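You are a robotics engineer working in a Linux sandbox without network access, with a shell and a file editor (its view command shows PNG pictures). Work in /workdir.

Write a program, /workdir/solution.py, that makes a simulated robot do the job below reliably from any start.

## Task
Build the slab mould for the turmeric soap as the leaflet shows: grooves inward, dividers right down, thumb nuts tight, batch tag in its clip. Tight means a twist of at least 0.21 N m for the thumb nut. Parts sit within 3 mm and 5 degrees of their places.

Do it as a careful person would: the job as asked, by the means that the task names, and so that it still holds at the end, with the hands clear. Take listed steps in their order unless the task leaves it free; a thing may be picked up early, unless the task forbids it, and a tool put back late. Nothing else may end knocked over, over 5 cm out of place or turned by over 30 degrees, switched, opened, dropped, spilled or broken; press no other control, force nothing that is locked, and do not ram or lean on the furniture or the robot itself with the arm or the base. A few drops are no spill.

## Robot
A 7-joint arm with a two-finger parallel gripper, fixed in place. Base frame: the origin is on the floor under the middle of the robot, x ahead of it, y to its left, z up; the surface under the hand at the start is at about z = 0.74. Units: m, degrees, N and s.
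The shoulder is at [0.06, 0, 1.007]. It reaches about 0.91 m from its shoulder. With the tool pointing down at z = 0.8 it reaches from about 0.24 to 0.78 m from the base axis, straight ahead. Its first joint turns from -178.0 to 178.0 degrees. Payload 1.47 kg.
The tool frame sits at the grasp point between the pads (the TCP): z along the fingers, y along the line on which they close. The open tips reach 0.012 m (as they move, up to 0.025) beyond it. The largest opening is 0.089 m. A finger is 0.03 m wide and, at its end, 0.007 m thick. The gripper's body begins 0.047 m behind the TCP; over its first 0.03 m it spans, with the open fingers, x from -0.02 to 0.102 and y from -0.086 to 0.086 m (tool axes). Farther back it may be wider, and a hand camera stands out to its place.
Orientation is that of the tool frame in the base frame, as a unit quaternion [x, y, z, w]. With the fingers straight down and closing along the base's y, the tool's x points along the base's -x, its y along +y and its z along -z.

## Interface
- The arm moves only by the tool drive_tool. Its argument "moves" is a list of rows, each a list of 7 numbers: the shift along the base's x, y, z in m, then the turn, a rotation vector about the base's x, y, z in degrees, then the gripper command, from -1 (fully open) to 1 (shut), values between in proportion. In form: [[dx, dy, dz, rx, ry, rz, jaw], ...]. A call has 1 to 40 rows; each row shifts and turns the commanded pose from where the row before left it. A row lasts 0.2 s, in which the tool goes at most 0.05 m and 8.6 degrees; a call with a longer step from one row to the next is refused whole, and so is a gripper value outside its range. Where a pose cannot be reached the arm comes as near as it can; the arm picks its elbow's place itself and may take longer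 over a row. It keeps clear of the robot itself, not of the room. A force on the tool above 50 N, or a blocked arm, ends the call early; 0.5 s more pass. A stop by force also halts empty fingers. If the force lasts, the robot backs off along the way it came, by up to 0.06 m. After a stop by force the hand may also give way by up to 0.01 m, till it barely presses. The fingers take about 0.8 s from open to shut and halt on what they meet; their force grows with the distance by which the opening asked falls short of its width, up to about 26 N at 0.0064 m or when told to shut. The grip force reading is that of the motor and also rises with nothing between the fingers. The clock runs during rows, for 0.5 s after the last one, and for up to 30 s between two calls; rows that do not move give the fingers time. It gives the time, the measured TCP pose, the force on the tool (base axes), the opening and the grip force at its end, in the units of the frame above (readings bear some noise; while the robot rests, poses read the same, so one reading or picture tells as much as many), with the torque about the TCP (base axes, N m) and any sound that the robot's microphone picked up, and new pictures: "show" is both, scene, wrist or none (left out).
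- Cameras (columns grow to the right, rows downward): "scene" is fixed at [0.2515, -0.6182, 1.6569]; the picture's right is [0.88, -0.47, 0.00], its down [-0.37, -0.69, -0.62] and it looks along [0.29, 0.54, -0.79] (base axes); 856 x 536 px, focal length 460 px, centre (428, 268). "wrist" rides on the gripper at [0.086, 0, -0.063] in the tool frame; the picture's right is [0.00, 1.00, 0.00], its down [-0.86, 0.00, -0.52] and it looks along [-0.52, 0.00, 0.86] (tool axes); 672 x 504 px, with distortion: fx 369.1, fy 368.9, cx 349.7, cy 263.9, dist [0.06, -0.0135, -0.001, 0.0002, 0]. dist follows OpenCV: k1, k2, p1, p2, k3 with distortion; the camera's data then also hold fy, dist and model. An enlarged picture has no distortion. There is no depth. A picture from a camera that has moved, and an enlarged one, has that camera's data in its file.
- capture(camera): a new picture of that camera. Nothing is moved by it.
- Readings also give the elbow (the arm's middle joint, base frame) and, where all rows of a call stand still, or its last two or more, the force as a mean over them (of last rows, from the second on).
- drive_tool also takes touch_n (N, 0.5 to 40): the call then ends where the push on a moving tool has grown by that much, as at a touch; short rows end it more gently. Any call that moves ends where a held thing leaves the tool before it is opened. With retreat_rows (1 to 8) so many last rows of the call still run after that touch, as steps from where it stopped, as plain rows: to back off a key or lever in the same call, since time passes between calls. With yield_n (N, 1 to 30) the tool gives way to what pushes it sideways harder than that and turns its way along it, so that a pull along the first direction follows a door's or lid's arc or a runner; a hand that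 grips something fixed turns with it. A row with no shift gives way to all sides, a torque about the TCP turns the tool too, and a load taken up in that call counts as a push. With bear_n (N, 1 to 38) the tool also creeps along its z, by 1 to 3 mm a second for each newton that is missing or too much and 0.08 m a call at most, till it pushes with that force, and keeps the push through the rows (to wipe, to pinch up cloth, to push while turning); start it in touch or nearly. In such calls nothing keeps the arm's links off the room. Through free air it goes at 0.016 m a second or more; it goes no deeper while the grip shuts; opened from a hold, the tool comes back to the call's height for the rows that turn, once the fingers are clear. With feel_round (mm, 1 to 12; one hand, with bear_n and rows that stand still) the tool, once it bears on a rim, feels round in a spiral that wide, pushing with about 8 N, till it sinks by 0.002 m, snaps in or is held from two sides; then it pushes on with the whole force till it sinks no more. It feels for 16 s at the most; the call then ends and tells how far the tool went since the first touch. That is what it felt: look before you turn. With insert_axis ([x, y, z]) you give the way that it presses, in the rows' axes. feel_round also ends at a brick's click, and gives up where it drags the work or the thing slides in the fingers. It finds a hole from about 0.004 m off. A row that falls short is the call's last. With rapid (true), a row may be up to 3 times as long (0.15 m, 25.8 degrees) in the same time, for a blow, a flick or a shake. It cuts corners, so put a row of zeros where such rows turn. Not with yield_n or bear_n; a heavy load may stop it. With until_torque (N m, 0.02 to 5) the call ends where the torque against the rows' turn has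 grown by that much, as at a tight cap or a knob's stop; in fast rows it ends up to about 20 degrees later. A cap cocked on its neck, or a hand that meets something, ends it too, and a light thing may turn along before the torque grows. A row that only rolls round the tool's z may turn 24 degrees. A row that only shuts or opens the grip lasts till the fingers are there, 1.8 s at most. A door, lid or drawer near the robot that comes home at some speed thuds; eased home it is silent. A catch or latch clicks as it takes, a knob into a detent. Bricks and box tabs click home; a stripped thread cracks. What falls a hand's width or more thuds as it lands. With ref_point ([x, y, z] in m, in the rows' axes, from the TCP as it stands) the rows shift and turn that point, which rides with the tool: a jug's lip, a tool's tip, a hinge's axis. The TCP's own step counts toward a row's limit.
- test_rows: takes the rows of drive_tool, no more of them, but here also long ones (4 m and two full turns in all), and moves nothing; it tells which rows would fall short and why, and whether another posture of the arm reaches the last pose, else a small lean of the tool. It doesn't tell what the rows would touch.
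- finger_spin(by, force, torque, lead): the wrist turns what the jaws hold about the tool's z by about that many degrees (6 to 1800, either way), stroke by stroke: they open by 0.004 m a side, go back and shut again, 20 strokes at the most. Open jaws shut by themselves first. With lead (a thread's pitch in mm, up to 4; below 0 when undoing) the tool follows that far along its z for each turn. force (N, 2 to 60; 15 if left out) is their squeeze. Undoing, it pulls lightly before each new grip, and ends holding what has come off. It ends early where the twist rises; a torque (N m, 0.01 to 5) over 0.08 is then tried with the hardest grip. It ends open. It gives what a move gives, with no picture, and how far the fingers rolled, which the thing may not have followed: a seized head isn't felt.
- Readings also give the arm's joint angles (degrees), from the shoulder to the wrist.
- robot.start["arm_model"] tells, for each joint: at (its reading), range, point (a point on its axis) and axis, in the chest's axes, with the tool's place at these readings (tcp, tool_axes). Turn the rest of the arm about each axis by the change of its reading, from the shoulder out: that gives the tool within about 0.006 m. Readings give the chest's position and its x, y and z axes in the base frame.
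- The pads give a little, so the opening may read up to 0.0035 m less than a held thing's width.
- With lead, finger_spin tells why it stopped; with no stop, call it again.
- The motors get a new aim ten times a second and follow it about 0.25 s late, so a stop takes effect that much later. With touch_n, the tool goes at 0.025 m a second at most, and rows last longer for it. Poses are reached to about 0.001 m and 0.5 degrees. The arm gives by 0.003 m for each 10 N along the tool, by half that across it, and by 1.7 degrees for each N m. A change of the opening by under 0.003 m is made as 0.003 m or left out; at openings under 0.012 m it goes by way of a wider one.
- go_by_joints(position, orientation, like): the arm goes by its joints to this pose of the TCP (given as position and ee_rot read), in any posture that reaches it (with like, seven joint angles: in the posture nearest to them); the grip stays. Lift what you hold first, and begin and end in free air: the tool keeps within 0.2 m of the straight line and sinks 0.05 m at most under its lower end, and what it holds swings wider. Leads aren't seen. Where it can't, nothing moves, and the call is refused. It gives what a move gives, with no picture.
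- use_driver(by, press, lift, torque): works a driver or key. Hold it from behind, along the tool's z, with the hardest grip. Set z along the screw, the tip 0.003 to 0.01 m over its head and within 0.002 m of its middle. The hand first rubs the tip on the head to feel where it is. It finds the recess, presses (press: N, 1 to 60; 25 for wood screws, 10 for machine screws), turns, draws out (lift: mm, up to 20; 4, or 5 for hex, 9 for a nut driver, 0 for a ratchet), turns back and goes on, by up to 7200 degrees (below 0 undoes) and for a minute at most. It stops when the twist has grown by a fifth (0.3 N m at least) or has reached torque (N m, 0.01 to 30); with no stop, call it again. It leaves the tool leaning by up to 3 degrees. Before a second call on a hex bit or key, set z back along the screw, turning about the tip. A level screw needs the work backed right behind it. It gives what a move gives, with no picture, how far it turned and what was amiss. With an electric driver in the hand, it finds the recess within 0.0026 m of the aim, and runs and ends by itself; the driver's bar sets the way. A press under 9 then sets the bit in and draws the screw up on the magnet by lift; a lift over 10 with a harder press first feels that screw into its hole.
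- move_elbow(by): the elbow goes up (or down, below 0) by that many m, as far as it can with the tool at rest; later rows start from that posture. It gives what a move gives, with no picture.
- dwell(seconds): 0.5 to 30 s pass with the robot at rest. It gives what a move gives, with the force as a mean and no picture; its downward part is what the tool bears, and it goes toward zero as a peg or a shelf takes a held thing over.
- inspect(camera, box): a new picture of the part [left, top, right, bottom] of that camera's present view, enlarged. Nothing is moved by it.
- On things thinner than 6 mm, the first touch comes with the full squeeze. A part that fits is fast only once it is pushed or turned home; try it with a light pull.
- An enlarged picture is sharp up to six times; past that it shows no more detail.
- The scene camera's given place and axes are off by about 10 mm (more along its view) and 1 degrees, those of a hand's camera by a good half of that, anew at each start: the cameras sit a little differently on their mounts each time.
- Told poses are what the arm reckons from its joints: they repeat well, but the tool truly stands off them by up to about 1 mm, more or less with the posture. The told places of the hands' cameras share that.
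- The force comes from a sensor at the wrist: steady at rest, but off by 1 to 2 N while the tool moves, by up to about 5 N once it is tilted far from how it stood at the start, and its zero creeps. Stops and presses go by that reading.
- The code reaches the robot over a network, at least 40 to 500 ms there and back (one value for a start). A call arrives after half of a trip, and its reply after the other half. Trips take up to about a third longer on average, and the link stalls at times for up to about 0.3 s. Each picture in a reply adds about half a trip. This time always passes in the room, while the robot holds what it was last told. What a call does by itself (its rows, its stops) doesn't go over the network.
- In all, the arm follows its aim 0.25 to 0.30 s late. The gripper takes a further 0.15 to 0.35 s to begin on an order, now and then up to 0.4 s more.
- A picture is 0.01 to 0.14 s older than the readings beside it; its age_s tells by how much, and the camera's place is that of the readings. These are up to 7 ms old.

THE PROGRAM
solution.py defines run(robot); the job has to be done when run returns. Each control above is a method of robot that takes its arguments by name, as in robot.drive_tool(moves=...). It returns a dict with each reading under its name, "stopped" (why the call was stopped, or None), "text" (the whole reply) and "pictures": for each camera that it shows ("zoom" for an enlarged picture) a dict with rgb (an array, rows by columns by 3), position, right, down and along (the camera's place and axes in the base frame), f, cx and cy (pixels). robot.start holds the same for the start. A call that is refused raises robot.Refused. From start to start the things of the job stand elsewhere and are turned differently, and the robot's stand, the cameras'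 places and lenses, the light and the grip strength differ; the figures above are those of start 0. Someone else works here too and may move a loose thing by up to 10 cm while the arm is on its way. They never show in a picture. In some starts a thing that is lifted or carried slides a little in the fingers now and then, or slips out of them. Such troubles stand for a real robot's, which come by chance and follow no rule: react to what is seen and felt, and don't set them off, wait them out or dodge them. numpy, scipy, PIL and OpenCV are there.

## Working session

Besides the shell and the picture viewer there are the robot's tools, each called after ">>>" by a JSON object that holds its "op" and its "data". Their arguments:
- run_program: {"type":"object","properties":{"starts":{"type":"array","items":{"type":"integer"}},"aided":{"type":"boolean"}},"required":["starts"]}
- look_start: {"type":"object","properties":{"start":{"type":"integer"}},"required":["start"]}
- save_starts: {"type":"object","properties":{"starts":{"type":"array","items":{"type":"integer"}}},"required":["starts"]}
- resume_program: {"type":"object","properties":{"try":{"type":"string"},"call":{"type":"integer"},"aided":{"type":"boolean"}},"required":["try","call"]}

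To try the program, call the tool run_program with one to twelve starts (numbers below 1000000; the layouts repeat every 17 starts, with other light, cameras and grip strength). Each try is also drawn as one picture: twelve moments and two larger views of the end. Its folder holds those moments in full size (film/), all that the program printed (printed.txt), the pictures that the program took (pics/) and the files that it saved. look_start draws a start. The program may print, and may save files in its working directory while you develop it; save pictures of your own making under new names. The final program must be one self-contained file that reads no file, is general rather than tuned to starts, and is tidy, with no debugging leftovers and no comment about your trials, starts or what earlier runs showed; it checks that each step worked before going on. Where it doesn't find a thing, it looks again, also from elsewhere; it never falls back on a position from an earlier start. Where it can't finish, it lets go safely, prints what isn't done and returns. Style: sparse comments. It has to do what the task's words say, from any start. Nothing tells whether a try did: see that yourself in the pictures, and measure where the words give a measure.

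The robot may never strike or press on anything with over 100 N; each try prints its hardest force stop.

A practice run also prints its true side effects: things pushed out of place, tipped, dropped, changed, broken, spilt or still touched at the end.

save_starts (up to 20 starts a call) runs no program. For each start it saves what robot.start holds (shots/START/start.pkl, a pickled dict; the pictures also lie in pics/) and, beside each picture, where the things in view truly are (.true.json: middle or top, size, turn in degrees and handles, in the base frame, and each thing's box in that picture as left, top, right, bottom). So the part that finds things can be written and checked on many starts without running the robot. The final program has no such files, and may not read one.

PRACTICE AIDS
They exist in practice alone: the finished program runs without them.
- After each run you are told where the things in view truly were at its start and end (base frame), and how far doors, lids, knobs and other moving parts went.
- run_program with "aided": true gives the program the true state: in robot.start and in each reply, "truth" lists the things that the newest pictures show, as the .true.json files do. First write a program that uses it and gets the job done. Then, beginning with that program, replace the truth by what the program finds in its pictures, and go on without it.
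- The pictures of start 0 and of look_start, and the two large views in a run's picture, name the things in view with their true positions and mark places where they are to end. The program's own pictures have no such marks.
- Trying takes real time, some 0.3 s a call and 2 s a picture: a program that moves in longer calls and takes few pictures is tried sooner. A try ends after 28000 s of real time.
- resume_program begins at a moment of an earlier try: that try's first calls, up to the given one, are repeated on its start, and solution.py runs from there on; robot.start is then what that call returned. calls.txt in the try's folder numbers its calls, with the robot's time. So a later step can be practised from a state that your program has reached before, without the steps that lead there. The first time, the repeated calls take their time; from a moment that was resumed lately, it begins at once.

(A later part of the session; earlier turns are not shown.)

```bash
cd /workdir && cat src/d_edges.py src/e_find.py
```

```text
# ---------------------------------------------------------------- fitting shapes to pictures

CAMERA = pose([0.087, 0, -0.0627], np.array([[0, 1, 0], [-0.8561, 0, -0.5168], [-0.5168, 0, 0.8561]]).T)


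class Lens:
    """What all pictures share: the camera's true seat, and the colour of the light."""

    def __init__(self):
        self.seat = np.eye(4)
        self.cast = np.zeros(3)


class View:
    def __init__(self, picture, tool, opening, lens):
        self.rgb = picture["rgb"].astype(np.float32)
        axes = np.array([picture["right"], picture["down"], picture["along"]]).T
        self.told = pose(picture["position"], Rotation.from_matrix(axes).as_matrix())
        self.f = picture["f"]
        self.centre = np.array([picture["cx"], picture["cy"]]) - 0.5
        self.size = np.array(self.rgb.shape[1::-1])
        self.tool, self.opening, self.lens = tool, opening, lens
        self.masks = None

    @property
    def camera(self):
        return self.told @ self.lens.seat

    def project(self, P):
        d = apply(inv(self.camera), P)
        return d[..., :2] / np.maximum(d[..., 2:], 1e-3) * self.f + self.centre

    def rays(self, uv):
        return np.concatenate([(uv - self.centre) / self.f, np.ones_like(uv[..., :1])], -1) @ self.camera[:3, :3].T

    def on_plane(self, uv, z):
        d, eye = self.rays(uv), self.camera[:3, 3]
        return eye + d * (z - eye[2]) / np.minimum(d[..., 2:], -1e-3)

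    def sample(self, uv, image=None):
        image = self.rgb if image is None else image
        return cv2.remap(image, uv.astype(np.float32), None, cv2.INTER_LINEAR, borderMode=cv2.BORDER_REPLICATE)

    def behind(self, P, T, boxes, margin=0.0):
        """Which of the points the boxes at T hide."""
        back = inv(T)
        eye = apply(back, self.camera[:3, 3])
        d = apply(back, P) - eye
        t = (boxes + [[-margin], [margin]] - eye) / np.where(np.abs(d) < 1e-9, 1e-9, d)[:, None, None]
        near, far = np.minimum(t[:, :, 0], t[:, :, 1]).max(2), np.maximum(t[:, :, 0], t[:, :, 1]).min(2)
        return ((near < far) & (near < 1) & (far > 0)).any(1)

    def covered(self, T, boxes, margin):
        """The pixels in which the boxes at T show."""
        width, height = self.size // 3
        uv = np.stack(np.meshgrid(np.arange(width), np.arange(height)), -1).reshape(-1, 2) * 3.0 + 1
        hit = self.behind(self.camera[:3, 3] + 2 * self.rays(uv), T, boxes, margin).reshape(height, width)
        return cv2.resize(hit.astype(np.float32), tuple(self.size.tolist())) > 0.3

    def sees(self, P, others=()):
        uv = self.project(P)
        seen = ((uv > 4) & (uv < self.size - 5)).all(1)
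        seen[seen] = ~self.behind(P[seen], self.tool, gripper_boxes(self.opening), 0.0008)
        for other in others:
            seen[seen] = ~self.behind(P[seen], other.T, other.shape.hull, -0.0003)
        return seen


class Trace:
    """The edges of a part that one view shows, with the picture's contrast across them."""

    def __init__(self, part, view, others, reach, frame=None):
        frame = part.T if frame is None else frame
        R, camera = part.T[:3, :3], view.camera
        P = apply(part.T, part.shape.edges[:, 0])
        along, a, b = (part.shape.edges[:, k] @ R.T for k in (1, 2, 3))
        ray = unit(camera[:3, 3] - P)
        facing = np.stack([(a * ray).sum(1), (b * ray).sum(1)])
        keep = (facing.max(0) > 0.1) & (np.abs((along * ray).sum(1)) < 0.97)
        lifted = P + 0.0002 * (a + b)
        if part.kind != "fingers":
            keep[keep] = view.sees(lifted[keep], [other for other in others if other is not part])
        keep[keep] = ~view.behind(lifted[keep], part.T, part.shape.boxes)
        self.n = int(keep.sum())
        if not self.n:
            return
        P, along, a, b, facing = P[keep], along[keep], a[keep], b[keep], facing[:, keep]
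        flank = unit(np.cross(along, ray[keep]))
        flank *= np.sign((flank * (a + b)).sum(1, keepdims=True) + 1e-9)
        flank[facing.min(0) > 0] = unit(a + b)[facing.min(0) > 0]
        P = P + part.shape.rounding * (flank - a - b)
        self.local = part.shape.edges[keep]
        self.uv = view.project(P)
        slope = np.stack([view.project(P + 1e-5 * e) - self.uv for e in np.eye(3)], -1) / 1e-5
        tangent = unit(np.einsum("nij,nj->ni", slope, along))
        self.normal = tangent[:, ::-1] * [1, -1]
        outward = np.where((facing[0] > facing[1])[:, None], b, a)
        self.normal *= np.where(np.einsum("ni,nij,nj->n", self.normal, slope, outward) < 0, -1, 1)[:, None]
        g = np.einsum("ni,nij->nj", self.normal, slope)
        self.by_part = np.hstack([g @ frame[:3, :3], np.cross(P - frame[:3, 3], g) @ frame[:3, :3]])
        self.by_seat = -np.hstack([g @ camera[:3, :3], np.cross(P - camera[:3, 3], g) @ camera[:3, :3]])
        self.steps = np.arange(-reach - 1, reach + 1.1, 0.5)
        across = self.uv[:, None] + self.steps[:, None] * self.normal[:, None]
        self.colours = sum(view.sample(across + s * tangent[:, None]) for s in (-1.5, 0, 1.5)) / 3
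        change = self.colours[:, 3:] - self.colours[:, :-3]
        self.steps = self.steps[3:] - 0.75
        self.contrast = norm(change, axis=2)
        relative = self.contrast / (norm(self.colours[:, 3:] + self.colours[:, :-3], axis=2) / 2 + 40)
        self.score = relative ** 2 / (relative ** 2 + 0.07 ** 2)
        self.peaks = np.zeros(self.score.shape, bool)
        self.peaks[:, 1:-1] = (self.contrast[:, 1:-1] >= self.contrast[:, :-2]) & (self.contrast[:, 1:-1] > self.contrast[:, 2:])

    def nearest(self, window):
        """Offset in pixels of the best edge near each point, and how clear it is."""
        rows = np.arange(self.n)
        worth = self.peaks * self.score * np.exp(-0.5 * (self.steps / window) ** 2)
        k = np.clip(worth.argmax(1), 1, len(self.steps) - 2)
        before, at, after = (self.contrast[rows, k + i] for i in (-1, 0, 1))
        offset = self.steps[k] + 0.25 * (after - before) / np.maximum(2 * at - before - after, 1e-6)
        return offset, self.score[rows, k] * self.peaks[rows, k]

    def votes(self, moves):
        """How well the edges are borne out after each of the small moves."""
        ridge = cv2.GaussianBlur((self.peaks * self.score).astype(np.float32), (9, 1), 1.8) * 4.5
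        k = np.rint((moves @ self.by_part.T - self.steps[0]) * 2).astype(int)
        inside = (k >= 0) & (k < len(self.steps))
        return (ridge[np.arange(self.n), np.clip(k, 0, len(self.steps) - 1)] * inside).sum(1)


def traces(group, views, others, reach):
    found = (Trace(part, view, others, reach, group[0].T) for part in group for view in views)
    return [trace for trace in found if trace.n]


def nudge(group, step):
    """Moves parts as one, by a step in the first one's frame."""
    motion = group[0].T @ twist(step) @ inv(group[0].T)
    for part in group:
        part.T = motion @ part.T


def search(group, views, others, spans):
    """Moves parts to the best place on a grid; spans maps one or two of the six freedoms to a range."""
    found = traces(group, views, others, 1)
    if not found:
        return
    lever = np.percentile(np.abs(np.vstack([trace.by_part for trace in found])), 90, axis=0)
    reach = min(70, 3 + int(sum(lever[k] * span for k, span in spans.items())))
    axes = [np.linspace(-span, span, 2 * int(min(30, lever[k] * span / 1.2 + 1)) + 1) for k, span in spans.items()]
    moves = np.zeros((np.prod([len(axis) for axis in axes]), 6))
    moves[:, list(spans)] = np.stack(np.meshgrid(*axes), -1).reshape(-1, len(axes))
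    votes = sum(trace.votes(moves) for trace in traces(group, views, others, reach))
    far = sum((moves[:, k] / span) ** 2 for k, span in spans.items())
    nudge(group, moves[np.argmax(votes - far)])


def refine(group, views, others, spread, lens=None, windows=(2.5, 1.5, 1.0, 1.0)):
    """Least squares on the edges; spread is the doubt in the six freedoms, in mm and degrees.

    With lens, its seat is fitted too. Returns the share of the visible edge points that are borne out, and their number.
    """
    doubt = np.array(spread) * [MM, MM, MM, DEG, DEG, DEG]
    if lens:
        doubt = np.r_[doubt, [0.01] * 3 + [0.02] * 3]
    total, support, count = np.zeros(len(doubt)), 0.0, 0
    for window in windows:
        reach = int(2 * window + 1)
        found = traces(group, views, others, reach)
        if not found:
            return 0.0, 0
        for view in views if lens and window < 5 else ():
            tips = Trace(Part("fingers", view.tool, fingertips(view.opening)), view, (), reach)
            tips.by_part *= 0
            found.append(tips)
        J = np.vstack([np.hstack([trace.by_part, trace.by_seat]) for trace in found])[:, :len(doubt)] * doubt
        offset, clear = np.hstack([trace.nearest(window) for trace in found])
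        step = np.zeros(len(doubt))
        for scale in np.array([1.0, 0.7, 0.5, 0.5]) * window + 0.3:
            weight = clear / (1 + ((offset - J @ step) / scale) ** 2) ** 2
            step = np.linalg.solve(J.T * weight @ J + np.eye(len(doubt)), J.T * weight @ offset - total)
        total += step
        nudge(group, step[:6] * doubt[:6])
        if lens:
            lens.seat = lens.seat @ twist(step[6:] * doubt[6:])
        support = np.mean(np.minimum(1, clear / 0.3) * np.exp(-0.5 * (offset - J @ step) ** 2))
        count = len(offset)
    return support, count


# ---------------------------------------------------------------- finding the parts

TABLE = 0.74
COLOUR = {"clamp bar": "brown", "cross divider": "blue", "long divider": "white", "long wall": "wood",
          "short wall": "wood", "batch tag": "yellow", "thumb nut": "dark"}
TURNED_OVER = pose(R=rot(EX, np.pi))


def ramp(x, zero, one):
    return np.clip((x - zero) / (one - zero), 0, 1)


def colour_cast(views):
    pixels = np.log(np.vstack([view.rgb[:300:4, ::4].reshape(-1, 3) for view in views]) + 4)
    return np.median(pixels - pixels[:, 1:2], axis=0)


def colour_masks(view):
    if view.masks is None:
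        hidden = view.covered(view.tool, gripper_boxes(view.opening), 0.002)
        logs = (np.log(cv2.GaussianBlur(view.rgb, (3, 3), 0.7) + 4) - view.lens.cast).astype(np.float32)
        red, blue, light = logs[..., 0] - logs[..., 1], logs[..., 2] - logs[..., 1], logs.mean(-1)
        coarse = (np.where(hidden, np.median(light[~hidden]), light)[::4, ::4] * 44).astype(np.uint8)
        light = light - cv2.resize(cv2.medianBlur(coarse, 41).astype(np.float32) / 44, light.shape[::-1])
        warm = ramp(red + 0.35 * blue, 0.055, 0.085)
        view.masks = {"hidden": hidden,
                      "wood": warm * ramp(red + blue, 0.05, 0.0) * ramp(blue, -0.8, -0.65),
                      "brown": warm * ramp(red + blue, 0.0, 0.05),
                      "blue": ramp(blue - red, 0.25, 0.4),
                      "yellow": ramp(blue, -0.65, -0.8),
                      "white": ramp(np.hypot(red, blue), 0.13, 0.08) * ramp(light, 0.05, 0.2),
                      "dark": ramp(np.hypot(red, blue - 0.03), 0.17, 0.11) * ramp(light, -0.3, -0.55)}
    return view.masks


class Plan:
    """A level grid of places, onto which pictures are laid."""
    CELL = 0.0015

    def __init__(self, frame, low, high):
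        xs, ys = (np.arange(lo, hi, self.CELL) for lo, hi in zip(low, high))
        self.frame, self.low = frame, np.array(low)
        self.points = apply(frame, np.stack([*np.meshgrid(xs, ys), np.zeros((len(ys), len(xs)))], -1))

    def layers(self, views, images, z):
        """What each image shows at the height z; not a number where it shows nothing."""
        self.points[..., 2] = z
        return np.array([cv2.remap(image, view.project(self.points).astype(np.float32), None, cv2.INTER_LINEAR,
                                   borderValue=np.nan) for view, image in zip(views, images)])

    def section(self, views, images, z):
        """The cut at the height z through what has the colour from every side."""
        layers = self.layers(views, images, z)
        return np.nan_to_num(np.fmin.reduce(layers)) * ((~np.isnan(layers)).sum(0) >= min(2, len(views)))

    def place(self, cell, yaw, z):
        T = self.frame @ pose([*(self.low + np.array(cell) * self.CELL), 0], rot(EZ, yaw))
        T[2, 3] = z
        return T

    def matches(self, image, rectangles, z, least, yaws=range(0, 180, 2)):
        """Poses at which a weighted sum of means over rectangles (weight, length, width) peaks, the best first."""
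        rows, columns = np.nonzero(image > 0.5)
        if not len(rows):
            return []
        centre = np.array([columns.min() + columns.max(), rows.min() + rows.max()]) / 2
        side = int(np.hypot(np.ptp(columns), np.ptp(rows))) + 60
        peaks = []
        for yaw in np.radians(yaws):
            R = rot(EZ, yaw)[:2, :2]
            back = np.c_[R, centre - R @ [side / 2, side / 2]]
            turned = cv2.warpAffine(image, back, (side, side), flags=cv2.INTER_LINEAR | cv2.WARP_INVERSE_MAP)
            score = sum(weight * cv2.blur(turned, tuple(int(s / self.CELL) | 1 for s in size))
                        for weight, *size in rectangles)
            for _ in range(8):
                _, best, _, (x, y) = cv2.minMaxLoc(score)
                if best < least:
                    break
                peaks.append((best, self.place(back @ [x, y, 1], yaw, z)))
                dx, dy = (int(s / self.CELL * 0.7) + 6 for s in rectangles[0][1:])
                score[max(0, y - dy):y + dy, max(0, x - dx):x + dx] = 0
        return [T for _, T in sorted(peaks, key=lambda peak: -peak[0])]


def band(inner, outer):
    """The rectangles whose sum is the mean between an inner and an outer one."""
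    a, b = np.prod(inner), np.prod(outer)
    return [(b / (b - a), *outer), (-a / (b - a), *inner)]


def minus(rectangles):
    return [(-weight, *size) for weight, *size in rectangles]


def find_base(views):
    """The base as a wooden frame round its liner, with the clip on the robot's side."""
    plan = Plan(np.eye(4), (0.1, -0.6), (0.95, 0.75))
    images = []
    for view in views:
        masks = colour_masks(view)
        images.append(np.where(masks["hidden"], np.nan, masks["wood"] + masks["brown"]).astype(np.float32))
    layers = plan.layers(views, images, TABLE + 0.02)
    image = (np.nansum(layers, 0) / np.maximum(1, (~np.isnan(layers)).sum(0))).astype(np.float32)
    frame = band((0.22, 0.16), (0.32, 0.24)) + minus(band((0.33, 0.25), (0.36, 0.28))) + [(-0.3, 0.2, 0.14)]
    for T in plan.matches(image, frame, TABLE + 0.02, 0.3):
        return T if T[:2, 1] @ T[:2, 3] > 0 else T @ pose(R=rot(EZ, np.pi))
    return None


def unexplained(view, colour, known):
    """The colour's mask; not a number where the hand or a known part may account for the pixel."""
    masks = colour_masks(view)
    image = np.where(masks["hidden"], np.nan, masks[colour]).astype(np.float32)
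    for part in known:
        if (part, "cover") not in masks or masks[part, "cover"][0] is not part.T:
            masks[part, "cover"] = part.T, view.covered(part.T, part.shape.hull, 0.0015)
        own = {"base": ("wood", "brown", "white"), "clip": ("dark",)}.get(part.kind) or (COLOUR[part.kind],)
        if colour in own:
            image[masks[part, "cover"][1] & (image > 0.3)] = np.nan
        if part.kind != "base":
            image[masks[part, "cover"][1] & ((image < 0.5) | (colour in own))] = np.nan
    return image


def lock_on(part, views, others, rough=1.0):
    """Fits a roughly placed part in all six freedoms. Returns its support and the number of its edge points."""
    length = part.shape.half.max()
    for scale in (rough, 0.5 * rough):
        search([part], views, others, {1: 0.005 * scale, 5: min(0.4, 0.005 * scale / length)})
        search([part], views, others, {2: 0.006 * scale, 4: min(0.2, 0.008 * scale / length)})
        search([part], views, others, {0: 0.1 * length * scale + 0.003, 3: 0.1 * scale})
    turn = 0.3 / length
    refine([part], views, others, [3, 3, 3, 5, turn, turn])
    return refine([part], views, others, [2, 2, 2, 3, turn, turn], windows=(1.5, 1.0))


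def best_fit(kind, poses, views, others, rough=1.0):
    """The best of the fits from these poses, as a part with its support."""
    fits = []
    for T in poses:
        part = Part(kind, T)
        part.support, count = lock_on(part, views, others, rough)
        part.support *= count > 40
        fits.append(((part.support - 0.55) * np.sqrt(count), part))
    part = max(fits, key=lambda fit: fit[0])[1]
    if part.T[2, 2] < 0 and ("wall" in kind or "bar" in kind):
        part.T = part.T @ pose(R=rot(EY, np.pi))
    return part


def overlaps(part, others, slack=0.002):
    inner = part.shape.hull + np.minimum(slack, part.shape.half / 2) * [[1], [-1]]
    return any(gap(part.T, inner, other.T, other.shape.hull) < -0.001 for other in others if other is not part)


def upright_parts(kind, plan, views, known):
    """Guesses for parts that stand on the table or on a board."""
    length, width, height = 2 * SHAPES[kind].half
    images = [unexplained(view, COLOUR[kind], known) for view in views]
    racked = "divider" in kind or "tag" in kind
    cut = TABLE + height + (0.007 if kind == "long divider" else -0.001)
    size = (0.022, 0.022) if kind == "thumb nut" else (length, width)
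    outline = [(1, *size)] + minus(band(np.add(size, 0.004), np.add(size, 0.02)))
    yaws = [0] if kind == "thumb nut" else range(0, 180, 2)
    guesses = []
    for T in plan.matches(plan.section(views, images, cut), outline, TABLE + height / 2 + 0.004 * (1 + racked), 0.35, yaws):
        guess = Part(kind, T)
        if all(gap(T, guess.shape.hull, other.T, other.shape.hull) > -0.002 * (kind == "clamp bar") + 0.003 * racked
               for other in guesses) and len(guesses) < 8:
            guesses.append(guess)
    return guesses


def surface(shape, rng, n=360):
    """Points on a shape's hull, their normals and the area that each stands for."""
    points, normals, areas = [], [], []
    total = sum(2 * (hi - lo).prod() * (1 / (hi - lo)).sum() for lo, hi in shape.hull)
    for lo, hi in shape.hull:
        for axis, side in np.ndindex(3, 2):
            area = (hi - lo).prod() / (hi - lo)[axis]
            P = rng.uniform(lo, hi, (int(n * area / total) + 4, 3))
            P[:, axis] = (lo, hi)[side][axis]
            points.append(P)
            normals += [np.eye(3)[axis] * (2 * side - 1)] * len(P)
            areas += [area / len(P)] * len(P)
    return np.vstack(points), np.array(normals), np.array(areas)


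def cover_colour(kind, start, views, images):
    """The pose near start at which the part's outline covers the most of its colour and the least else."""
    rng = np.random.default_rng(0)
    P, N, areas = surface(SHAPES[kind], rng)
    worth = [np.pad(np.nan_to_num(2 * image - 1), 1) for image in images]
    mean = np.zeros(6)
    spread = np.diag(np.square([0.012, 0.008, 0.012, 0.45, 0.12, 0.08]))
    for _ in range(12):
        tries = rng.multivariate_normal(mean, spread, 200)
        R = start[:3, :3] @ Rotation.from_euler("xyz", tries[:, 3:]).as_matrix()
        points = P @ R.transpose(0, 2, 1) + (start[:3, 3] + tries[:, :3] @ start[:3, :3].T)[:, None]
        normals = N @ R.transpose(0, 2, 1)
        score = -np.maximum(0, TABLE - 0.001 - points[..., 2].min(1)) * 30
        for view, image in zip(views, worth):
            ray = view.camera[:3, 3] - points
            x, y = np.moveaxis(np.clip(np.rint(view.project(points)) + 1, 0, view.size + 1).astype(int), -1, 0)
            score = score + (np.maximum(0, (normals * ray).sum(2)) / norm(ray, axis=2) ** 3 * image[y, x]) @ areas
        elite = tries[np.argsort(score)[-25:]]
        mean, spread = elite.mean(0), 0.75 * np.cov(elite.T) + 0.25 * spread
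    return start @ pose(mean[:3], Rotation.from_euler("xyz", mean[3:]).as_matrix()), np.sort(score)[-25:].mean()


def fallen_part(kind, plan, views, known):
    """A part in any posture, from the patches of its colour that nothing known accounts for."""
    shape = SHAPES[kind]
    images = [unexplained(view, COLOUR[kind], known) for view in views]
    patches = []
    for z in TABLE + np.array([0.01, 0.025, 0.05, 0.075]):
        solid = cv2.morphologyEx((plan.section(views, images, z) > 0.5).astype(np.uint8), cv2.MORPH_OPEN, np.ones((3, 3)))
        count, labels, stats, _ = cv2.connectedComponentsWithStats(cv2.morphologyEx(solid, cv2.MORPH_CLOSE, np.ones((7, 7))))
        for k in range(1, count):
            size = stats[k, cv2.CC_STAT_AREA] * plan.CELL ** 2 / (4 * np.sort(shape.half)[1:].prod())
            if 0.12 < size < 2.5:
                cells = np.argwhere(labels == k)[:, ::-1]
                axis = np.linalg.eigh(np.cov(cells.T))[1][:, 1]
                patches.append((abs(np.log(size)), plan.place(cells.mean(0), heading(axis), z)))
    tried = []
    for _, T in sorted(patches, key=lambda patch: patch[0]):
        if len(tried) == 4 or any(norm((T[:3, 3] - p)[:2]) < 0.025 for p in tried):
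            continue
        tried.append(T[:3, 3])
        near = [k for k, view in enumerate(views) if view.sees(apply(T, shape.half * [[-0.5], [0], [0.5]])).any()]
        near_views, near_images = [views[k] for k in near], [images[k] for k in near]
        if kind == "thumb nut":
            starts = [T @ pose(R=rot(EZ, yaw * DEG) @ rot(EX, tilt * DEG)) for tilt, step in
                      ((0, 360), (180, 360), (47, 30), (90, 30)) for yaw in range(0, 360, step)]
        else:
            yaws = range(0, 360, 90) if kind == "batch tag" else [0]
            rolls = (0, 45, 90, 135)
            covers = [cover_colour(kind, T @ pose(R=rot(EZ, yaw * DEG) @ rot(EX, roll * DEG)), near_views, near_images)
                      for yaw in yaws for roll in rolls]
            covers.sort(key=lambda cover: -cover[1])
            starts = [cover @ flip for cover, _ in covers[:2] for flip in (np.eye(4), TURNED_OVER)]
        part = best_fit(kind, starts, near_views, known)
        log('    fallen?', kind, part.p * 1e3, part.T[2, :3], round(part.support, 2))  # dev
        if part.support > 0.62 and not overlaps(part, known):
            return part
    return None


def find_parts(views, mould, wanted):
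    """The loose parts that the views show; wanted tells how many of each kind there are."""
    plan = Plan(mould[0].T, (-0.72, -0.3), (0.72, 0.3))
    found = []
    for kind in COLOUR:
        if not wanted[kind]:
            continue
        guesses = upright_parts(kind, plan, views, mould + found)
        fits = []
        for guess in guesses:
            flips = [np.eye(4)] + [pose(R=rot(EZ, np.pi))] * ("wall" in kind) + [pose(R=rot(EZ, np.pi / 8))] * ("nut" in kind)
            others = mould + found + [other for other in guesses if other is not guess]
            fits.append(best_fit(kind, [guess.T @ flip for flip in flips], views, others))
            log('    guess', kind, fits[-1].p * 1e3, round(fits[-1].support, 2))  # dev
        for part in sorted(fits, key=lambda part: -part.support):
            if part.support > 0.66 and sum(p.kind == kind for p in found) < wanted[kind] and not overlaps(part, mould + found):
                found.append(part)
    for kind in COLOUR:
        while sum(part.kind == kind for part in found) < wanted[kind]:
            part = fallen_part(kind, plan, views, mould + found)
            if part is None:
                break
            found.append(part)
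    return found
```

```bash
cd /workdir && cat src/f_plan.py src/g_job.py
```

```text
# ---------------------------------------------------------------- places and grips

HALF_TURN = pose(R=rot(EZ, np.pi))
END_OVER_END = pose(R=rot(EY, np.pi))
ACROSS = rot(EZ, np.pi / 2)
PLACES = {
    "long wall": [pose([0, 0.0884, 0.025], rot(EZ, np.pi)), pose([0, -0.0884, 0.025])],
    "short wall": [pose([0.114, 0, 0.025], ACROSS), pose([-0.114, 0, 0.025], ACROSS.T)],
    "long divider": [pose([0, y * MM, 0.025]) for y in (27, -27)],
    "cross divider": [pose([x * MM, 0, 0.025], ACROSS) for x in CROSSINGS],
    "clamp bar": [pose([x * MM, 0, 0.056], ACROSS) for x in (-134, 134)],
    "thumb nut": [pose(p + 0.0705 * EZ) for p in STUDS],
    "batch tag": [pose([0, -0.11, 0.041])],
}
ENTRY = {"long wall": 0.073, "short wall": 0.05, "long divider": 0.05, "cross divider": 0.05,
         "clamp bar": 0.023, "thumb nut": 0.011, "batch tag": 0.0136}
RACK_BLOCKS = {"long wall": 0.095, "short wall": 0.055, "long divider": 0.09, "cross divider": 0.055, "batch tag": 0.0}
DEPTHS = {"clamp bar": (10,), "thumb nut": (13,), "batch tag": (28, 20)}
PITCHES = (0, 10, -10, 20, -20, 28, -28, 36, -36, 45, -45)
TRAY = TABLE + 0.008


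class Grip:
    """A way to hold a part: the tool's pose G in the part's frame."""

    def __init__(self, G, width, cost, spare=0.014):
        self.G, self.width, self.cost = G, width, cost
        self.opening = width + spare
        self.path = [G]


def grip_from(side, height, width, yaw, pitch, depth, offset, cost, spare=0.014):
    """Fingers down onto the face that the rotation side turns up, their lowest corner depth below it."""
    R, corner = hand(yaw * DEG, pitch * DEG), 0.015 * abs(np.sin(pitch * DEG))
    tip = np.array([offset, 0, height - depth + corner]) + R[:, 2] * [1, 1, 0] * max(0.0, depth - corner) / 2
    G = pose(R=side) @ pose(tip - R[:, 2] * tip_reach(width), R)
    return Grip(G, width, cost + 3 * abs(pitch * DEG) + 25 * abs(offset), spare)


def offsets(part, far=False):
    """Places along a part to hold it at; far from its middle it cannot be carried, only pulled."""
    if part.kind in ("thumb nut", "batch tag"):
        return [0.0]
    limit = part.shape.half[0] - 0.02 if far else 0.03 if part.kind == "long wall" else 0.045
    return sorted({s * x for x in np.arange(0, limit + 1e-6, 0.015) for s in (1, -1)})


def top_grips(part, far=False):
    """Grips from the top, by the thickness, with which a part can be put in."""
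    half, nut = part.shape.half, part.kind == "thumb nut"
    ways = product(range(0, 360, 45 if nut else 180), [0] if nut else PITCHES,
                   enumerate(DEPTHS.get(part.kind, (36, 28, 18))), offsets(part, far), (0.014, 0.007))
    return [grip_from(np.eye(3), half[2], 2 * half[1], yaw, pitch, depth * MM, offset, 0.4 * rank + (spare < 0.01), spare)
            for yaw, pitch, (rank, depth), offset, spare in ways]


def tipped(part, angle, side):
    """The turn that tips a part's top toward its +y, about its bottom edge on the given side."""
    R, foot = rot(EX, -angle * DEG), part.shape.half * [0, side, -1]
    return pose(foot - R @ foot, R)


def leaning_grips(part):
    """Grips on a standing wall with the hand aslant: the wall tips toward it as the fingers shut."""
    grips = []
    for angle, yaw, pitch in product((8, -8, 15, -15), (0, 180), PITCHES):
        half = part.shape.half
        grip = grip_from(np.eye(3), half[2], 2 * half[1], yaw, pitch, 0.028, 0, 1.5 + abs(angle) / 8, 0.036)
        grip.path = [tipped(part, angle, np.sign(angle)) @ grip.G]
        grips.append(grip)
    return grips


def flat_grips(part, far=False):
    """Grips across a plate that lies on its face."""
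    half, up = part.shape.half, np.sign(part.T[2, 1])
    depth = 2 * half[1] + (0.002 if half[1] < 0.003 else -0.002)
    side, middle = rot(EX, -up * np.pi / 2), 0.0
    if part.kind == "batch tag":
        side, middle = np.array([EZ, np.cross(up * EY, EZ), up * EY]).T, 0.022
    return [grip_from(side, half[1], 0.05, yaw, pitch, depth, offset + middle, 0)
            for yaw in (0, 180) for pitch in (PITCHES if half[1] > 0.003 else PITCHES[:3]) for offset in offsets(part, far)]


def lever_grips(part):
    """Grips by the thickness on a flat plate with air under its top edge: the lower finger tips it up first."""
    half, up = part.shape.half, np.sign(part.T[2, 1])
    corner = half * [0, -up, 1]
    grips = []
    for angle, depth, yaw, pitch in product((20, 30, 40, 46), (24, 18, 14), (0, 180), (0, 15, -15)):
        raised = tipped(part, up * angle, -up)
        grip = grip_from(np.eye(3), half[2], 2 * half[1], yaw, pitch, depth * MM, 0, 3 - angle / 40 - depth / 15)
        grip.opening = (grip.width + depth * MM * np.sin(angle * DEG) + 0.008) / np.cos(angle * DEG)
        under = corner - apply(raised, corner) + up * raised[:3, 1] * ((grip.opening - grip.width) / 2 - 0.003)
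        grip.path = [shifted(raised @ grip.G, under), raised @ grip.G]
        grips.append(grip)
    return grips


def nut_grips(part):
    """Grips on a nut in any posture, closing level and across its axis."""
    axis = part.T[:3, 2]
    yaws = [heading(-axis), heading(axis)] if abs(axis[2]) < 0.98 else np.radians(range(0, 360, 45))
    grips = []
    for yaw, pitch in product(yaws, PITCHES):
        R = hand(yaw, pitch * DEG)
        tip = part.p + R[:, 2] * 0.004
        tip[2] = max(tip[2], lowest(part.T, part.shape.boxes) + 0.002 + 0.015 * abs(np.sin(pitch * DEG)))
        grips.append(Grip(inv(part.T) @ pose(tip - R[:, 2] * tip_reach(0.028), R), 0.028, 2 * abs(pitch * DEG)))
    return grips


def rotvec_to_upright(T):
    axis = np.cross(T[:3, 2], EZ)
    return (unit(axis) if norm(axis) > 0.02 else T[:3, 0]) * np.arccos(np.clip(T[2, 2], -1, 1))


def lowest(T, boxes):
    return (apply(T, boxes.mean(1))[:, 2] - (boxes[:, 1] - boxes[:, 0]) / 2 @ np.abs(T[2, :3])).min()


def shelves(part, mould):
    """Poses on the half-built mould, in its frame, at which a flat plate has air under its top edge."""
    kind, half = part.kind, part.shape.half
    flat = rot(EX, np.sign(part.T[2, 1]) * np.pi / 2)
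    if kind == "batch tag":
        return [pose([s * 0.130, y, 0.062 + half[1]], rot(EZ, yaw) @ flat) for s in (-1, 1) for y in (0, 0.02, -0.02)
                for yaw in (np.pi / 2, -np.pi / 2) if (rot(EZ, yaw) @ flat)[0, 2] * s > 0]
    lines = [(np.array([0, 0, 0.05]), EY)]
    if "wall" in kind:
        lines = []
        for wall in (other for other in mould if other.kind == "long wall"):
            low, middle = (-0.12, 0.105) if kind == "long wall" else (-0.052, half[0])
            side = np.array([1, np.sign(wall.place[1, 3]), 1])
            slope = unit(np.array([0, 0.0794 - low, 0.05]))
            lines.append(((low * EY + slope * middle) * side, slope * side))
    poses = []
    for (middle, slope), x, way in product(lines, np.arange(-6, 7) * 0.011, (1, -1)):
        along = slope * way
        face = np.cross(EX, slope * np.sign(slope[1]))
        poses.append(pose(middle + x * EX + face * half[1], np.array([along, np.cross(face, along), face]).T @ flat))
    return poses


def surroundings(site, parts):
    """What the hand keeps clear of besides the parts: the leaflet, the bench's end and the racks' blocks."""
    room = [Part("leaflet", site @ pose([0, 0.17, -0.02], rot(EX, -20 * DEG)), blocks([[(-0.25, 0, 0), (0.25, 0.1, 0.35)]])),
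            Part("bench end", site, blocks([[(-1.0, -0.3, -0.02), (-0.63, 0.5, 0.8)]]))]
    for part in parts:
        if part.kind in RACK_BLOCKS and part.T[2, 2] > 0.999 and lowest(part.T, part.shape.hull) > TABLE + 0.005:
            x, (_, y, z) = RACK_BLOCKS[part.kind], part.shape.half
            pairs = [[(s * x - 0.009, -y - 0.008, -z), (s * x + 0.009, y + 0.008, 0.016 - z)] for s in (-1, 1)]
            room.append(Part("rack", part.T, blocks(pairs)))
    return room


# ---------------------------------------------------------------- the job

CLEAR = TABLE + 0.125
TORQUE = 0.32
THREAD = 0.008
FIT = 0.0028
SLOT_THROAT = 0.0221
SLIDES = (0.0, 0.008, 0.016, 0.024)
CLOSE = ((-0.08, -0.03, 50), (0.08, -0.03, -50), (0, 0.03, 0))
SWEEP = [((0, -0.06, 0.38), (0, -0.06, 0), 0)] + [
    ((side * x, y, z), (side * to_x, to_y, 0), 0) for side in (-1, 1)
    for (x, y, z), (to_x, to_y) in (((0.19, -0.07, 0.36), (0.30, -0.06)), ((0.34, -0.15, 0.33), (0.34, -0.16)),
                                    ((0.47, -0.07, 0.36), (0.42, -0.06)), ((0.35, 0.03, 0.37), (0.37, 0.02)))]


class Job:
    def __init__(self, robot):
        self.robot, self.arm, self.lens = robot, Arm(robot), Lens()
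        self.base = self.site = None
        self.mould, self.loose, self.room = [], [], []
        self.held = self.grip = self.taken_at = self.lost_at = None

    @property
    def parts(self):
        return self.mould + self.loose

    def free_places(self, kind):
        return [place for place in PLACES[kind]
                if not any(part.kind == kind and norm(part.place[:3, 3] - place[:3, 3]) < 0.01 for part in self.mould)]

    def placings(self, kind):
        """The free places with every turn in which a part may sit there, each with a cost."""
        count = 1 if "wall" in kind else 8 if kind == "thumb nut" else 2
        return [(0.6 * rank * (kind == "long wall"), place @ pose(R=rot(EZ, 2 * np.pi * k / count)))
                for rank, place in enumerate(self.free_places(kind)) for k in range(count)]

    # ------------------------------------------------------------ moving about

    def raised(self, T):
        low = lowest(T, hand_boxes(self.arm.opening))
        if self.held:
            low = min(low, lowest(T @ inv(self.grip.G), self.held.shape.hull))
        return self.arm.within_reach(shifted(T, max(0, CLEAR - low) * EZ))

    def travel(self, T):
        """Goes to T, or to above it, at a height that clears everything."""
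        arm = self.arm
        for _ in range(3):
            start, end = self.raised(arm.aim), self.raised(T)
            stop = arm.move(start, *[self.raised(P) for P in arm.line(start, end, 0.034, 7 * DEG)], step=0.045, turn=8.4 * DEG, rest=2)
            self.check_hold()
            if not stop and apart(arm.T, end) < 0.006:
                arm.elbow_up()
                return self.check_hold()
            log('   travel short', mm(inv(end) @ arm.T), arm.reply['joint angles'])  # dev
            arm.aim = arm.T
            arm.move(self.raised(shifted(arm.aim, 0.1 * EZ)))
            arm.unwind()
            arm.elbow_up()
        raise Trouble("the arm does not get to its place")

    def check_hold(self):
        if self.held and self.arm.opening < min(self.grip.width - 0.002, 0.8 * self.grip.width):
            log('   DROPPED', self.arm.T[:3, 3] * 1e3)  # dev
            self.held, self.lost_at = None, self.arm.T[:3, 3]
            raise Surprise("the part slipped out")

    def creep(self, T, touch=6.0, step=0.005):
        """Moves to T until it touches something; returns how far it is left from T."""
        stop = self.arm.move(T, step=step, touch_n=touch, rest=1)
        self.check_hold()
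        return norm(self.arm.T[:3, 3] - T[:3, 3]) + 1e-6 if stop else 0.0

    def release(self):
        """Takes the push off what is held, lets go and draws back."""
        arm = self.arm
        arm.move(arm.T, rest=2)
        thin, self.held = self.held.kind == "batch tag" and self.grip.width < 0.01, None
        arm.grip(self.grip.width + 0.008)
        if thin:
            # The tag can lean in its clip: nearly shut fingers stand it upright again.
            arm.grip(self.grip.width + 0.0025)
            arm.rest()
            arm.move(arm.aim @ pose(-0.03 * EZ), step=0.004)
        self.withdraw()

    def withdraw(self):
        self.arm.move(self.arm.within_reach(self.arm.aim @ pose(-0.055 * EZ)), step=0.015)

    # ------------------------------------------------------------ looking

    def look(self):
        picture = self.robot.inspect(camera="wrist", box=[0, 0, 672, 504])
        keep(self, picture)  # dev
        if self.held:
            self.held.T = self.arm.T @ inv(self.grip.G)
        return View(picture["pictures"]["zoom"], self.arm.T, self.arm.opening, self.lens)

    def peer(self, eye, target, yaw=0, frame=None):
        """A picture from eye toward target, both in the base's frame, from as near as the arm gets."""
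        frame = self.base.T if frame is None else frame
        eye, target = apply(frame, [eye, target])
        for _ in range(3):
            along = unit(target - eye)
            down = unit(np.cross(along, rot(EZ, yaw * DEG) @ frame[:3, 0]))
            T = self.arm.within_reach(pose(eye, np.array([np.cross(down, along), down, along]).T) @ inv(CAMERA))
            eye = apply(T, CAMERA[:3, 3])
        if not self.held:
            self.arm.jaw = jaw_for(0.005)
        self.travel(T)
        self.arm.rest(2)
        return self.look()

    def search_base(self):
        views = []
        for bearing in np.radians([-35, 10, 55, 100, -80]):
            self.travel(pose(self.arm.shoulder * [1, 1, 0] + rot(EZ, bearing) @ [0.42, 0, 1.15], hand(bearing, 40 * DEG)))
            self.arm.rest(2)
            views.append(self.look())
            if len(views) >= 3:
                if self.base is None:
                    self.lens.cast = colour_cast(views)
                T = find_base(views)
                if T is not None:
                    return T
        raise Trouble("the mould base is not to be seen")

    def begin(self):
        """Finds the base, and with its liner the true seat of the camera."""
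        arm = self.arm
        arm.jaw = jaw_for(0.005)
        arm.shift(max(0, 1.1 - arm.aim[2, 3]) * EZ)
        arm.unwind()
        arm.elbow_up()
        for _ in range(3):
            self.lens.seat = np.eye(4)
            T = self.search_base()
            self.base = Part("base", T)
            views = [self.peer(eye, (0, -0.01, 0), yaw) for eye, yaw in
                     (((0.11, -0.04, 0.22), -100), ((0.1, 0.03, 0.25), -20), ((0, 0, 0.3), 0),
                      ((-0.1, 0.03, 0.25), 20), ((-0.11, -0.04, 0.22), 100))]
            for windows in ((16, 12, 10, 8), (10, 8, 6, 5), (4, 3, 2.5), (2.5, 1.5, 1, 1)):
                support, _ = refine([self.base], views, [], [5, 5, 3, 0.1, 0.1, 2], self.lens, windows)
            log('cal %.2f' % support, 'seat', mm(self.lens.seat), 'base', mm(inv(T) @ self.base.T))  # dev
            if support > 0.8:
                self.mould = [self.base, Part("clip", self.base.T)]
                self.site = self.base.T
                return
        raise Trouble("the mould base cannot be measured")

    def track_mould(self, views, span=0.004):
        """Follows the mould by small moves; tells whether the views bear it out."""
        before = [part.T for part in self.mould]
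        others = self.parts + [self.held] * bool(self.held)
        search(self.mould, views, others, {0: span, 1: span})
        if span > 0.005:
            for spans in ({0: 0.004, 5: 0.04}, {1: 0.004, 5: 0.02}, {0: 0.003, 1: 0.003}):
                search(self.mould, views, others, spans)
        support, count = refine(self.mould, views, others, [2, 2, 0.5, 0.03, 0.03, 0.5])
        log('   mould %.2f %d' % (support, count), mm(inv(before[0]) @ self.base.T))  # dev
        if support > 0.62 and count > 15:
            return True
        for part, T in zip(self.mould, before):
            part.T = T
        return False

    def overview(self):
        """A picture of the whole mould, wherever it has got to."""
        for _ in range(3):
            view = self.peer((0, -0.02, 0.29), (0, -0.045, 0))
            if self.track_mould([view]) or self.track_mould([view], 0.015):
                return view
            nudge(self.mould, untwist(inv(self.base.T) @ self.search_base()))
        raise Trouble("the mould is not to be made out")

    def survey(self, kind):
        """Finds all loose parts anew, and looks closer until one of this kind is among them."""
        self.loose = []
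        self.overview()
        wanted = {name: len(self.free_places(name)) for name in PLACES}
        views = [self.peer(*sight, frame=self.site) for sight in SWEEP]
        spots = [] if self.lost_at is None else [np.r_[self.lost_at[:2], self.site[2, 3]]]
        spots += [apply(self.site, [x, y, 0]) for x in (0.33, -0.38, 0) for y in (-0.12, 0.06)]
        self.loose = find_parts(views, self.mould, wanted)
        for spot in spots:
            if sum(part.kind == kind for part in self.loose) == wanted[kind]:
                break
            views += self.study(spot, 0.26)
            self.loose = find_parts(views, self.mould, wanted)
        self.lost_at = None
        self.room = self.room or surroundings(self.site, self.loose)
        log('survey', ' '.join('%s%s%.0f' % (p.kind[0], p.kind.split()[1][0], p.support * 100) for p in self.loose), len(views))  # dev
```

```bash
cd /workdir && sed -n 1,270p src/h_build.py
```

```text
    def study(self, p, height=0.22):
        """Three close pictures of a spot."""
        spot = apply(inv(self.site), p)
        return [self.peer(spot + [x, y, height], spot - 0.02 * EY, yaw, self.site) for x, y, yaw in CLOSE]

    def locate(self, part):
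        """Checks from above that a part is still where it was, and corrects its place."""
        view, before = self.look(), part.T
        group = [Part("frame", pose(part.p, rot(EZ, heading(part.T[:3, 0])))), part]
        if part.shape.half[0] > 0.05:
            search(group, [view], self.parts, {1: 0.006, 5: 0.03})
        search(group, [view], self.parts, {0: 0.006, 1: 0.002 if part.shape.half[0] > 0.05 else 0.006})
        support, count = refine(group, [view], self.parts, [3, 3, 0.3, 0.05, 0.05, 2])
        log('   locate %.2f %d' % (support, count), mm(inv(before) @ part.T))  # dev
        if support < 0.65 * part.support:
            raise Surprise(f"the {part.kind} has moved")

    def fit_held(self, view, shifts, play=0.7):
        """The best fit of the held part after one of the shifts (slide in m, swing in degrees); play is its doubt along itself, in mm."""
        tool, part = self.arm.T, self.held
        along = unit(np.cross(tool[:3, 1], EZ))
        pads = pose(apply(tool, 0.01 * EZ), np.array([along, tool[:3, 1], np.cross(along, tool[:3, 1])]).T)
        yaw = 10 if part.kind == "thumb nut" else 0.2
        fits = []
        for shift in shifts:
            trial = Part(part.kind, part.T)
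            group = [Part("frame", pads), trial]
            if shift:
                nudge(group, [0, 0, -shift[0], 0, shift[1] * DEG, 0])
                search(group, [view], self.parts, {2: 0.005, 4: 3 * DEG})
            if shift or play > 1:
                search(group, [view], self.parts, {0: 2 * play * MM, 2: 0.002 if shift else 0.0005})
            trial.support, _ = refine(group, [view], self.parts, [play, 0.3, 3 if shift else 0.4, 0.1, 1.5 if shift else 0.3, yaw])
            fits.append((trial.support - (0.06 + 1.5 * abs(shift[0]) + 0.002 * abs(shift[1]) if shift else 0), trial))
        score, trial = max(fits, key=lambda fit: fit[0])
        log('   in hand', np.array([fit[0] for fit in fits[:5]]) * 100, '%.2f' % trial.support, mm(inv(pads) @ trial.T @ inv(part.T) @ pads))  # dev
        return trial

    def measure_hold(self, view, play=0.7):
        """Finds how the held part now sits in the fingers, in which it may have slid or swung."""
        part = self.held
        trial = self.fit_held(view, [None] + [(slide, 0) for slide in SLIDES], play)
        if trial.support < max(part.support - 0.12, 0.68):
            trial = self.fit_held(view, [None, *product(SLIDES, (0, 5, -5, 10, -10, 16, -16, 23, -23))], 3.5)
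        part.T, self.grip.G = trial.T, inv(trial.T) @ self.arm.T

    # ------------------------------------------------------------ planning

    def is_clear(self, T, opening, part):
        """Whether the hand at T keeps clear of the table, the room and all parts but this one."""
        boxes = hand_boxes(opening)
        near = [other for other in self.parts if other is not part and norm(other.p - T[:3, 3]) < 0.4]
        return lowest(T, boxes) > TABLE - 0.003 and all(
            gap(T, boxes, other.T, other.shape.hull) > 0.0015 for other in near + self.room)

    def can_work(self, part, T, path, opening, lift):
        """Whether the hand can follow the path of a grip on the part at T, coming along its fingers, and rise by lift."""
        arm, poses = self.arm, [T @ G for G in path]
        start = poses[0]
        return (start[2, 2] < -0.3 and all(arm.reaches(P) for P in (*poses, shifted(poses[-1], lift * EZ)))
                and gap(start, hand_boxes(opening), T, part.shape.boxes) > 0.001
                and self.is_clear(start, opening, part) and self.is_clear(start @ pose(-0.035 * EZ), opening, part)
                and (abs(start[2, 1]) < 0.1 or arm.posture(start)[1] < 0.002))

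    def choose(self, part, grips, goals, lift):
        """The easiest grip with which the part can be taken and brought to one of the goals, and that goal's number."""
        arm, able, options = self.arm, {}, []
        for grip in grips:
            start = part.T @ grip.path[0]
            if arm.reaches(start):
                options += [(grip.cost + cost + max(abs(arm.swivel(start)), abs(arm.swivel(T @ grip.G))), k, grip)
                            for k, (cost, T) in enumerate(goals)]
        for _, k, grip in sorted(options, key=lambda option: option[0]):
            if grip not in able:
                able[grip] = self.can_work(part, part.T, grip.path, grip.opening, min(lift, 0.03))
            if able[grip] and self.can_work(part, goals[k][1], [grip.G], grip.width + 0.008, lift):
                return grip, k
        return None

    def plan(self, part):
        """A grip and a place for a part that can be put in as it stands or lies."""
        kind, flat = part.kind, abs(part.T[2, 1]) > 0.85 and part.kind not in ("clamp bar", "thumb nut")
        if kind == "thumb nut" and part.T[2, 2] < 0.99:
            return None
        places = self.placings(kind)
        goals = [(cost, self.base.T @ place) for cost, place in places]
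        for _ in range(1 + (flat and "wall" in kind)):
            choice = self.choose(part, lever_grips(part) if flat else self.standing_grips(part), goals, ENTRY[kind] + 0.03)
            if choice:
                return choice[0], places[choice[1]][1]
            if flat and "wall" in kind:
                part.T = part.T @ END_OVER_END
        return None

    def standing_grips(self, part):
        racked = any(other.kind == "rack" and apart(other.T, part.T) < 0.005 for other in self.room)
        return top_grips(part) + (leaning_grips(part) if "wall" in part.kind and not racked else [])

    # ------------------------------------------------------------ taking and setting down

    def pick(self, part, grip, lift=0.03):
        arm = self.arm
        arm.jaw = jaw_for(grip.opening)
        self.travel(part.T @ grip.path[0] @ pose(-0.02 * EZ))
        self.locate(part)
        path = [part.T @ G for G in grip.path]
        near = arm.within_reach(path[0] @ pose(-0.04 * EZ))
        arm.move(self.raised(near))
        short = self.creep(near, step=0.02) or self.creep(path[0], step=0.01)
        if short > 0.008:
            self.withdraw()
            raise Surprise("the fingers met something")
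        if not short and lowest(path[0], hand_boxes(grip.width)) < lowest(part.T, part.shape.hull) + 0.001 and len(path) == 1:
            short = self.creep(shifted(path[0], -0.003 * EZ), touch=3, step=0.002)
        if short:
            arm.move(shifted(arm.T, (tip_reach(grip.width) - tip_reach(grip.opening) + 0.0004) * EZ))
        for T in path[1:]:
            self.creep(T, touch=10, step=0.003)
        arm.grip(0)
        log('   gripped %.1f short %.1f' % (arm.opening * 1e3, short * 1e3))  # dev
        if abs(arm.opening - grip.width + 0.001) > min(0.004, 0.6 * grip.width):
            arm.grip(grip.opening)
            self.withdraw()
            raise Surprise(f"the fingers missed the {part.kind}")
        astray = untwist(inv(arm.T) @ path[-1])
        grip.G = grip.G @ inv(twist(astray * [1, 0, 1, 0, 1, 0]))
        self.loose.remove(part)
        self.held, self.grip, self.taken_at = part, grip, part.T
        upright = apart(grip.path[-1], grip.G) < 0.008
        trial = self.fit_held(self.look(), [None] if upright else [None, (0, 0), (0.006, 0), (-0.006, 0)], 2 if upright else 4)
        part.support, grip.G = trial.support, inv(trial.T) @ arm.T
        if lift and self.creep(shifted(arm.aim, lift * EZ), touch=12, step=0.01):
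            self.release()
            raise Surprise(f"the {part.kind} is caught")

    def set_down(self, goal):
        """Lowers the held part onto whatever is under the goal, and lets go."""
        part, arm = self.held, self.arm
        self.travel(shifted(goal @ self.grip.G, 0.03 * EZ))
        self.creep(arm.within_reach(shifted(goal @ self.grip.G, 0.025 * EZ)), step=0.02)
        self.creep(shifted(goal @ self.grip.G, -0.012 * EZ), touch=4, step=0.003)
        self.leave(shifted(goal, min(0, (arm.T @ inv(self.grip.G))[2, 3] - goal[2, 3]) * EZ))

    def leave(self, T):
        """Lets go of the held part, which is at about T, and measures it there."""
        part = self.held
        self.release()
        part = best_fit(part.kind, [T], self.study(T[:3, 3]), self.parts)
        log('   left at %.2f' % part.support, mm(inv(T) @ part.T))  # dev
        if part.support < 0.62:
            self.lost_at = T[:3, 3]
            raise Surprise(f"the {part.kind} is not where it was put")
        self.loose.append(part)

    def transfer(self, part, grips, goals):
        choice = self.choose(part, grips, goals, 0.03)
        if choice:
            self.pick(part, choice[0])
            self.set_down(goals[choice[1]][1])
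        return bool(choice)

    def is_vacant(self, part, T):
        return all(gap(T, part.shape.hull, other.T, other.shape.hull) > 0.003
                   for other in self.parts[1:] + self.room if other is not part)

    def shelve(self, part):
        """Lays a plate that lies flat where a finger gets under its edge."""
        goals, levers = [], sorted(lever_grips(part), key=lambda grip: grip.cost)
        for shelf in shelves(part, self.mould):
            T = self.base.T @ shelf
            if self.is_vacant(part, shifted(T, 0.012 * EZ)) and gap(T, part.shape.hull, self.base.T, self.base.shape.hull[1:]) > 0.008:
                grip = next((grip for grip in levers if self.can_work(part, T, grip.path, grip.opening + 0.002, 0.03)), None)
                if grip:
                    goals.append((grip.cost + 3 * norm(shelf[:2, 3]), T))
        log('   shelves', len(goals))  # dev
        return self.transfer(part, flat_grips(part), goals)

    def pull(self, part):
        """Draws a long part along its length toward the robot."""
        way = np.sign(part.T[:3, 0] @ (self.arm.shoulder - part.p))
        grips = flat_grips(part, True) if abs(part.T[2, 1]) > 0.85 else top_grips(part, True)
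        for length in (0.12, 0.08, 0.05):
            step = unit(part.T[:3, 0] * [1, 1, 0]) * way * length
            goal = shifted(part.T, step)
            if self.is_vacant(part, goal):
                choice = self.choose(part, grips, [(0, goal)], 0)
                if choice:
                    self.pick(part, choice[0], lift=0)
                    self.creep(shifted(self.arm.aim, step + 0.002 * EZ), touch=8, step=0.005)
                    self.leave(shifted(self.arm.T @ inv(self.grip.G), -0.002 * EZ))
                    return True
        return False

    def rearrange(self, part):
        """Brings a part that cannot be put in as it is into a better posture or nearer; tells whether it could."""
        kind = part.kind
        if kind == "thumb nut":
            spots = [rack.p * [1, 1, 0] + (TRAY + 0.0085) * EZ for rack in self.room if rack.kind == "rack" and rack.shape.hull[1, 0, 0] > 0]
            spots = [p for p in spots if all(norm(p - other.p) > 0.06 for other in self.loose if other is not part)]
            tilt = rotvec_to_upright(part.T)
            turn = Rotation.from_rotvec(tilt * min(1, 90 * DEG / max(norm(tilt), 1e-6))).as_matrix() @ part.T[:3, :3]
            goals = [(2 * abs(norm(p[:2]) - 0.5), pose(p + 0.0055 * EZ * (norm(tilt) > 100 * DEG), rot(EZ, yaw * DEG) @ turn))
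                     for p in spots for yaw in range(0, 360, 45)]
            return self.transfer(part, nut_grips(part), goals)
        if abs(part.T[2, 1]) > 0.7 and kind != "clamp bar":
            return self.shelve(part) or self.pull(part)
        middle = self.base.T @ pose(part.shape.half[2] * EZ)
        goals = [(0, middle), (0, middle @ HALF_TURN)] if "wall" in kind and self.is_vacant(part, middle) else []
        return self.transfer(part, self.standing_grips(part), goals) or self.pull(part)

    # ------------------------------------------------------------ putting in

    def guides(self, kind, place):
        """The parts of the mould whose grooves or slots take a part at this place."""
        kinds = ("long wall", "short wall", "long divider") if "wall" in kind or "divider" in kind else ()
        return [part for part in self.mould if part.kind in kinds and abs(part.place[:3, 0] @ place[:3, 0]) < 0.5]

    def target(self, kind, place):
        """Where a part belongs, given where the grooves and slots that take it truly stand."""
        goal, ends, slots = self.base.T @ place, [], []
        for guide in self.guides(kind, place):
            along = (guide.place[:3, 3] - place[:3, 3]) @ place[:3, 0]
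            point = apply(inv(goal) @ guide.T @ inv(guide.place) @ place, along * EX)
            (ends if "wall" in guide.kind else slots).append(point * [1, 1, 0])
        if len(ends) < 2:
            return goal
        first, last = sorted(ends, key=lambda point: point[0])
        middle = (first + last) / 2
        if slots:
            middle = middle + np.clip((np.mean(slots, axis=0) - middle) * [1, 0.5, 0], -0.001, 0.001)
        return goal @ pose(middle, rot(EZ, heading(last - first)))

    def hover(self, place, play):
        """Brings the held part over its place and measures both; returns the pose at which it belongs."""
        arm, kind = self.arm, self.held.kind
        self.travel(shifted(self.base.T @ place @ self.grip.G, (ENTRY[kind] + 0.018) * EZ))
        for _ in range(3):
            before = self.grip.G
            self.creep(shifted(self.base.T @ place @ before, (ENTRY[kind] + 0.018) * EZ), step=0.02)
            arm.rest()
            self.check_hold()
            view = self.look()
            self.measure_hold(view, play)
            if self.track_mould([view]) or self.track_mould([view], 0.012):
                for guide in self.guides(kind, place):
                    refine([guide], [view], self.parts + [self.held], [0.3, 0.3, 0, 0, 0, 0.15])
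            if apart(before, self.grip.G) < 0.006:
                break
            arm.shift(0.02 * EZ)
        return self.target(kind, place)

    def lower(self, goal, heights, touch=8):
        """Brings the held part down by stages, averaging out the arm's lag; tells whether it came freely to the last stage."""
        arm = self.arm
        for stage, height in enumerate(heights, 1):
            arm.aim = arm.between(arm.aim, arm.T, 1 / stage)
            stop = arm.move(shifted(goal @ self.grip.G, height * EZ), step=0.003, turn=DEG, rest=4, touch_n=touch)
            log('   lower', mm(inv(shifted(goal, height * EZ)) @ arm.T @ inv(self.grip.G)))  # dev
            self.check_hold()
            if stop:
                break
        return stage == len(heights)

    def enter(self, goal):
        """Feels the held part into the first millimetres of its guides."""
        arm, entry, free = self.arm, ENTRY[self.held.kind], self.arm.load
        if not self.lower(goal, entry + np.array([0.011, 0.005, -0.006])):
            return False
        for radius in (0.0012, 0.002, 0.0028, None):
```

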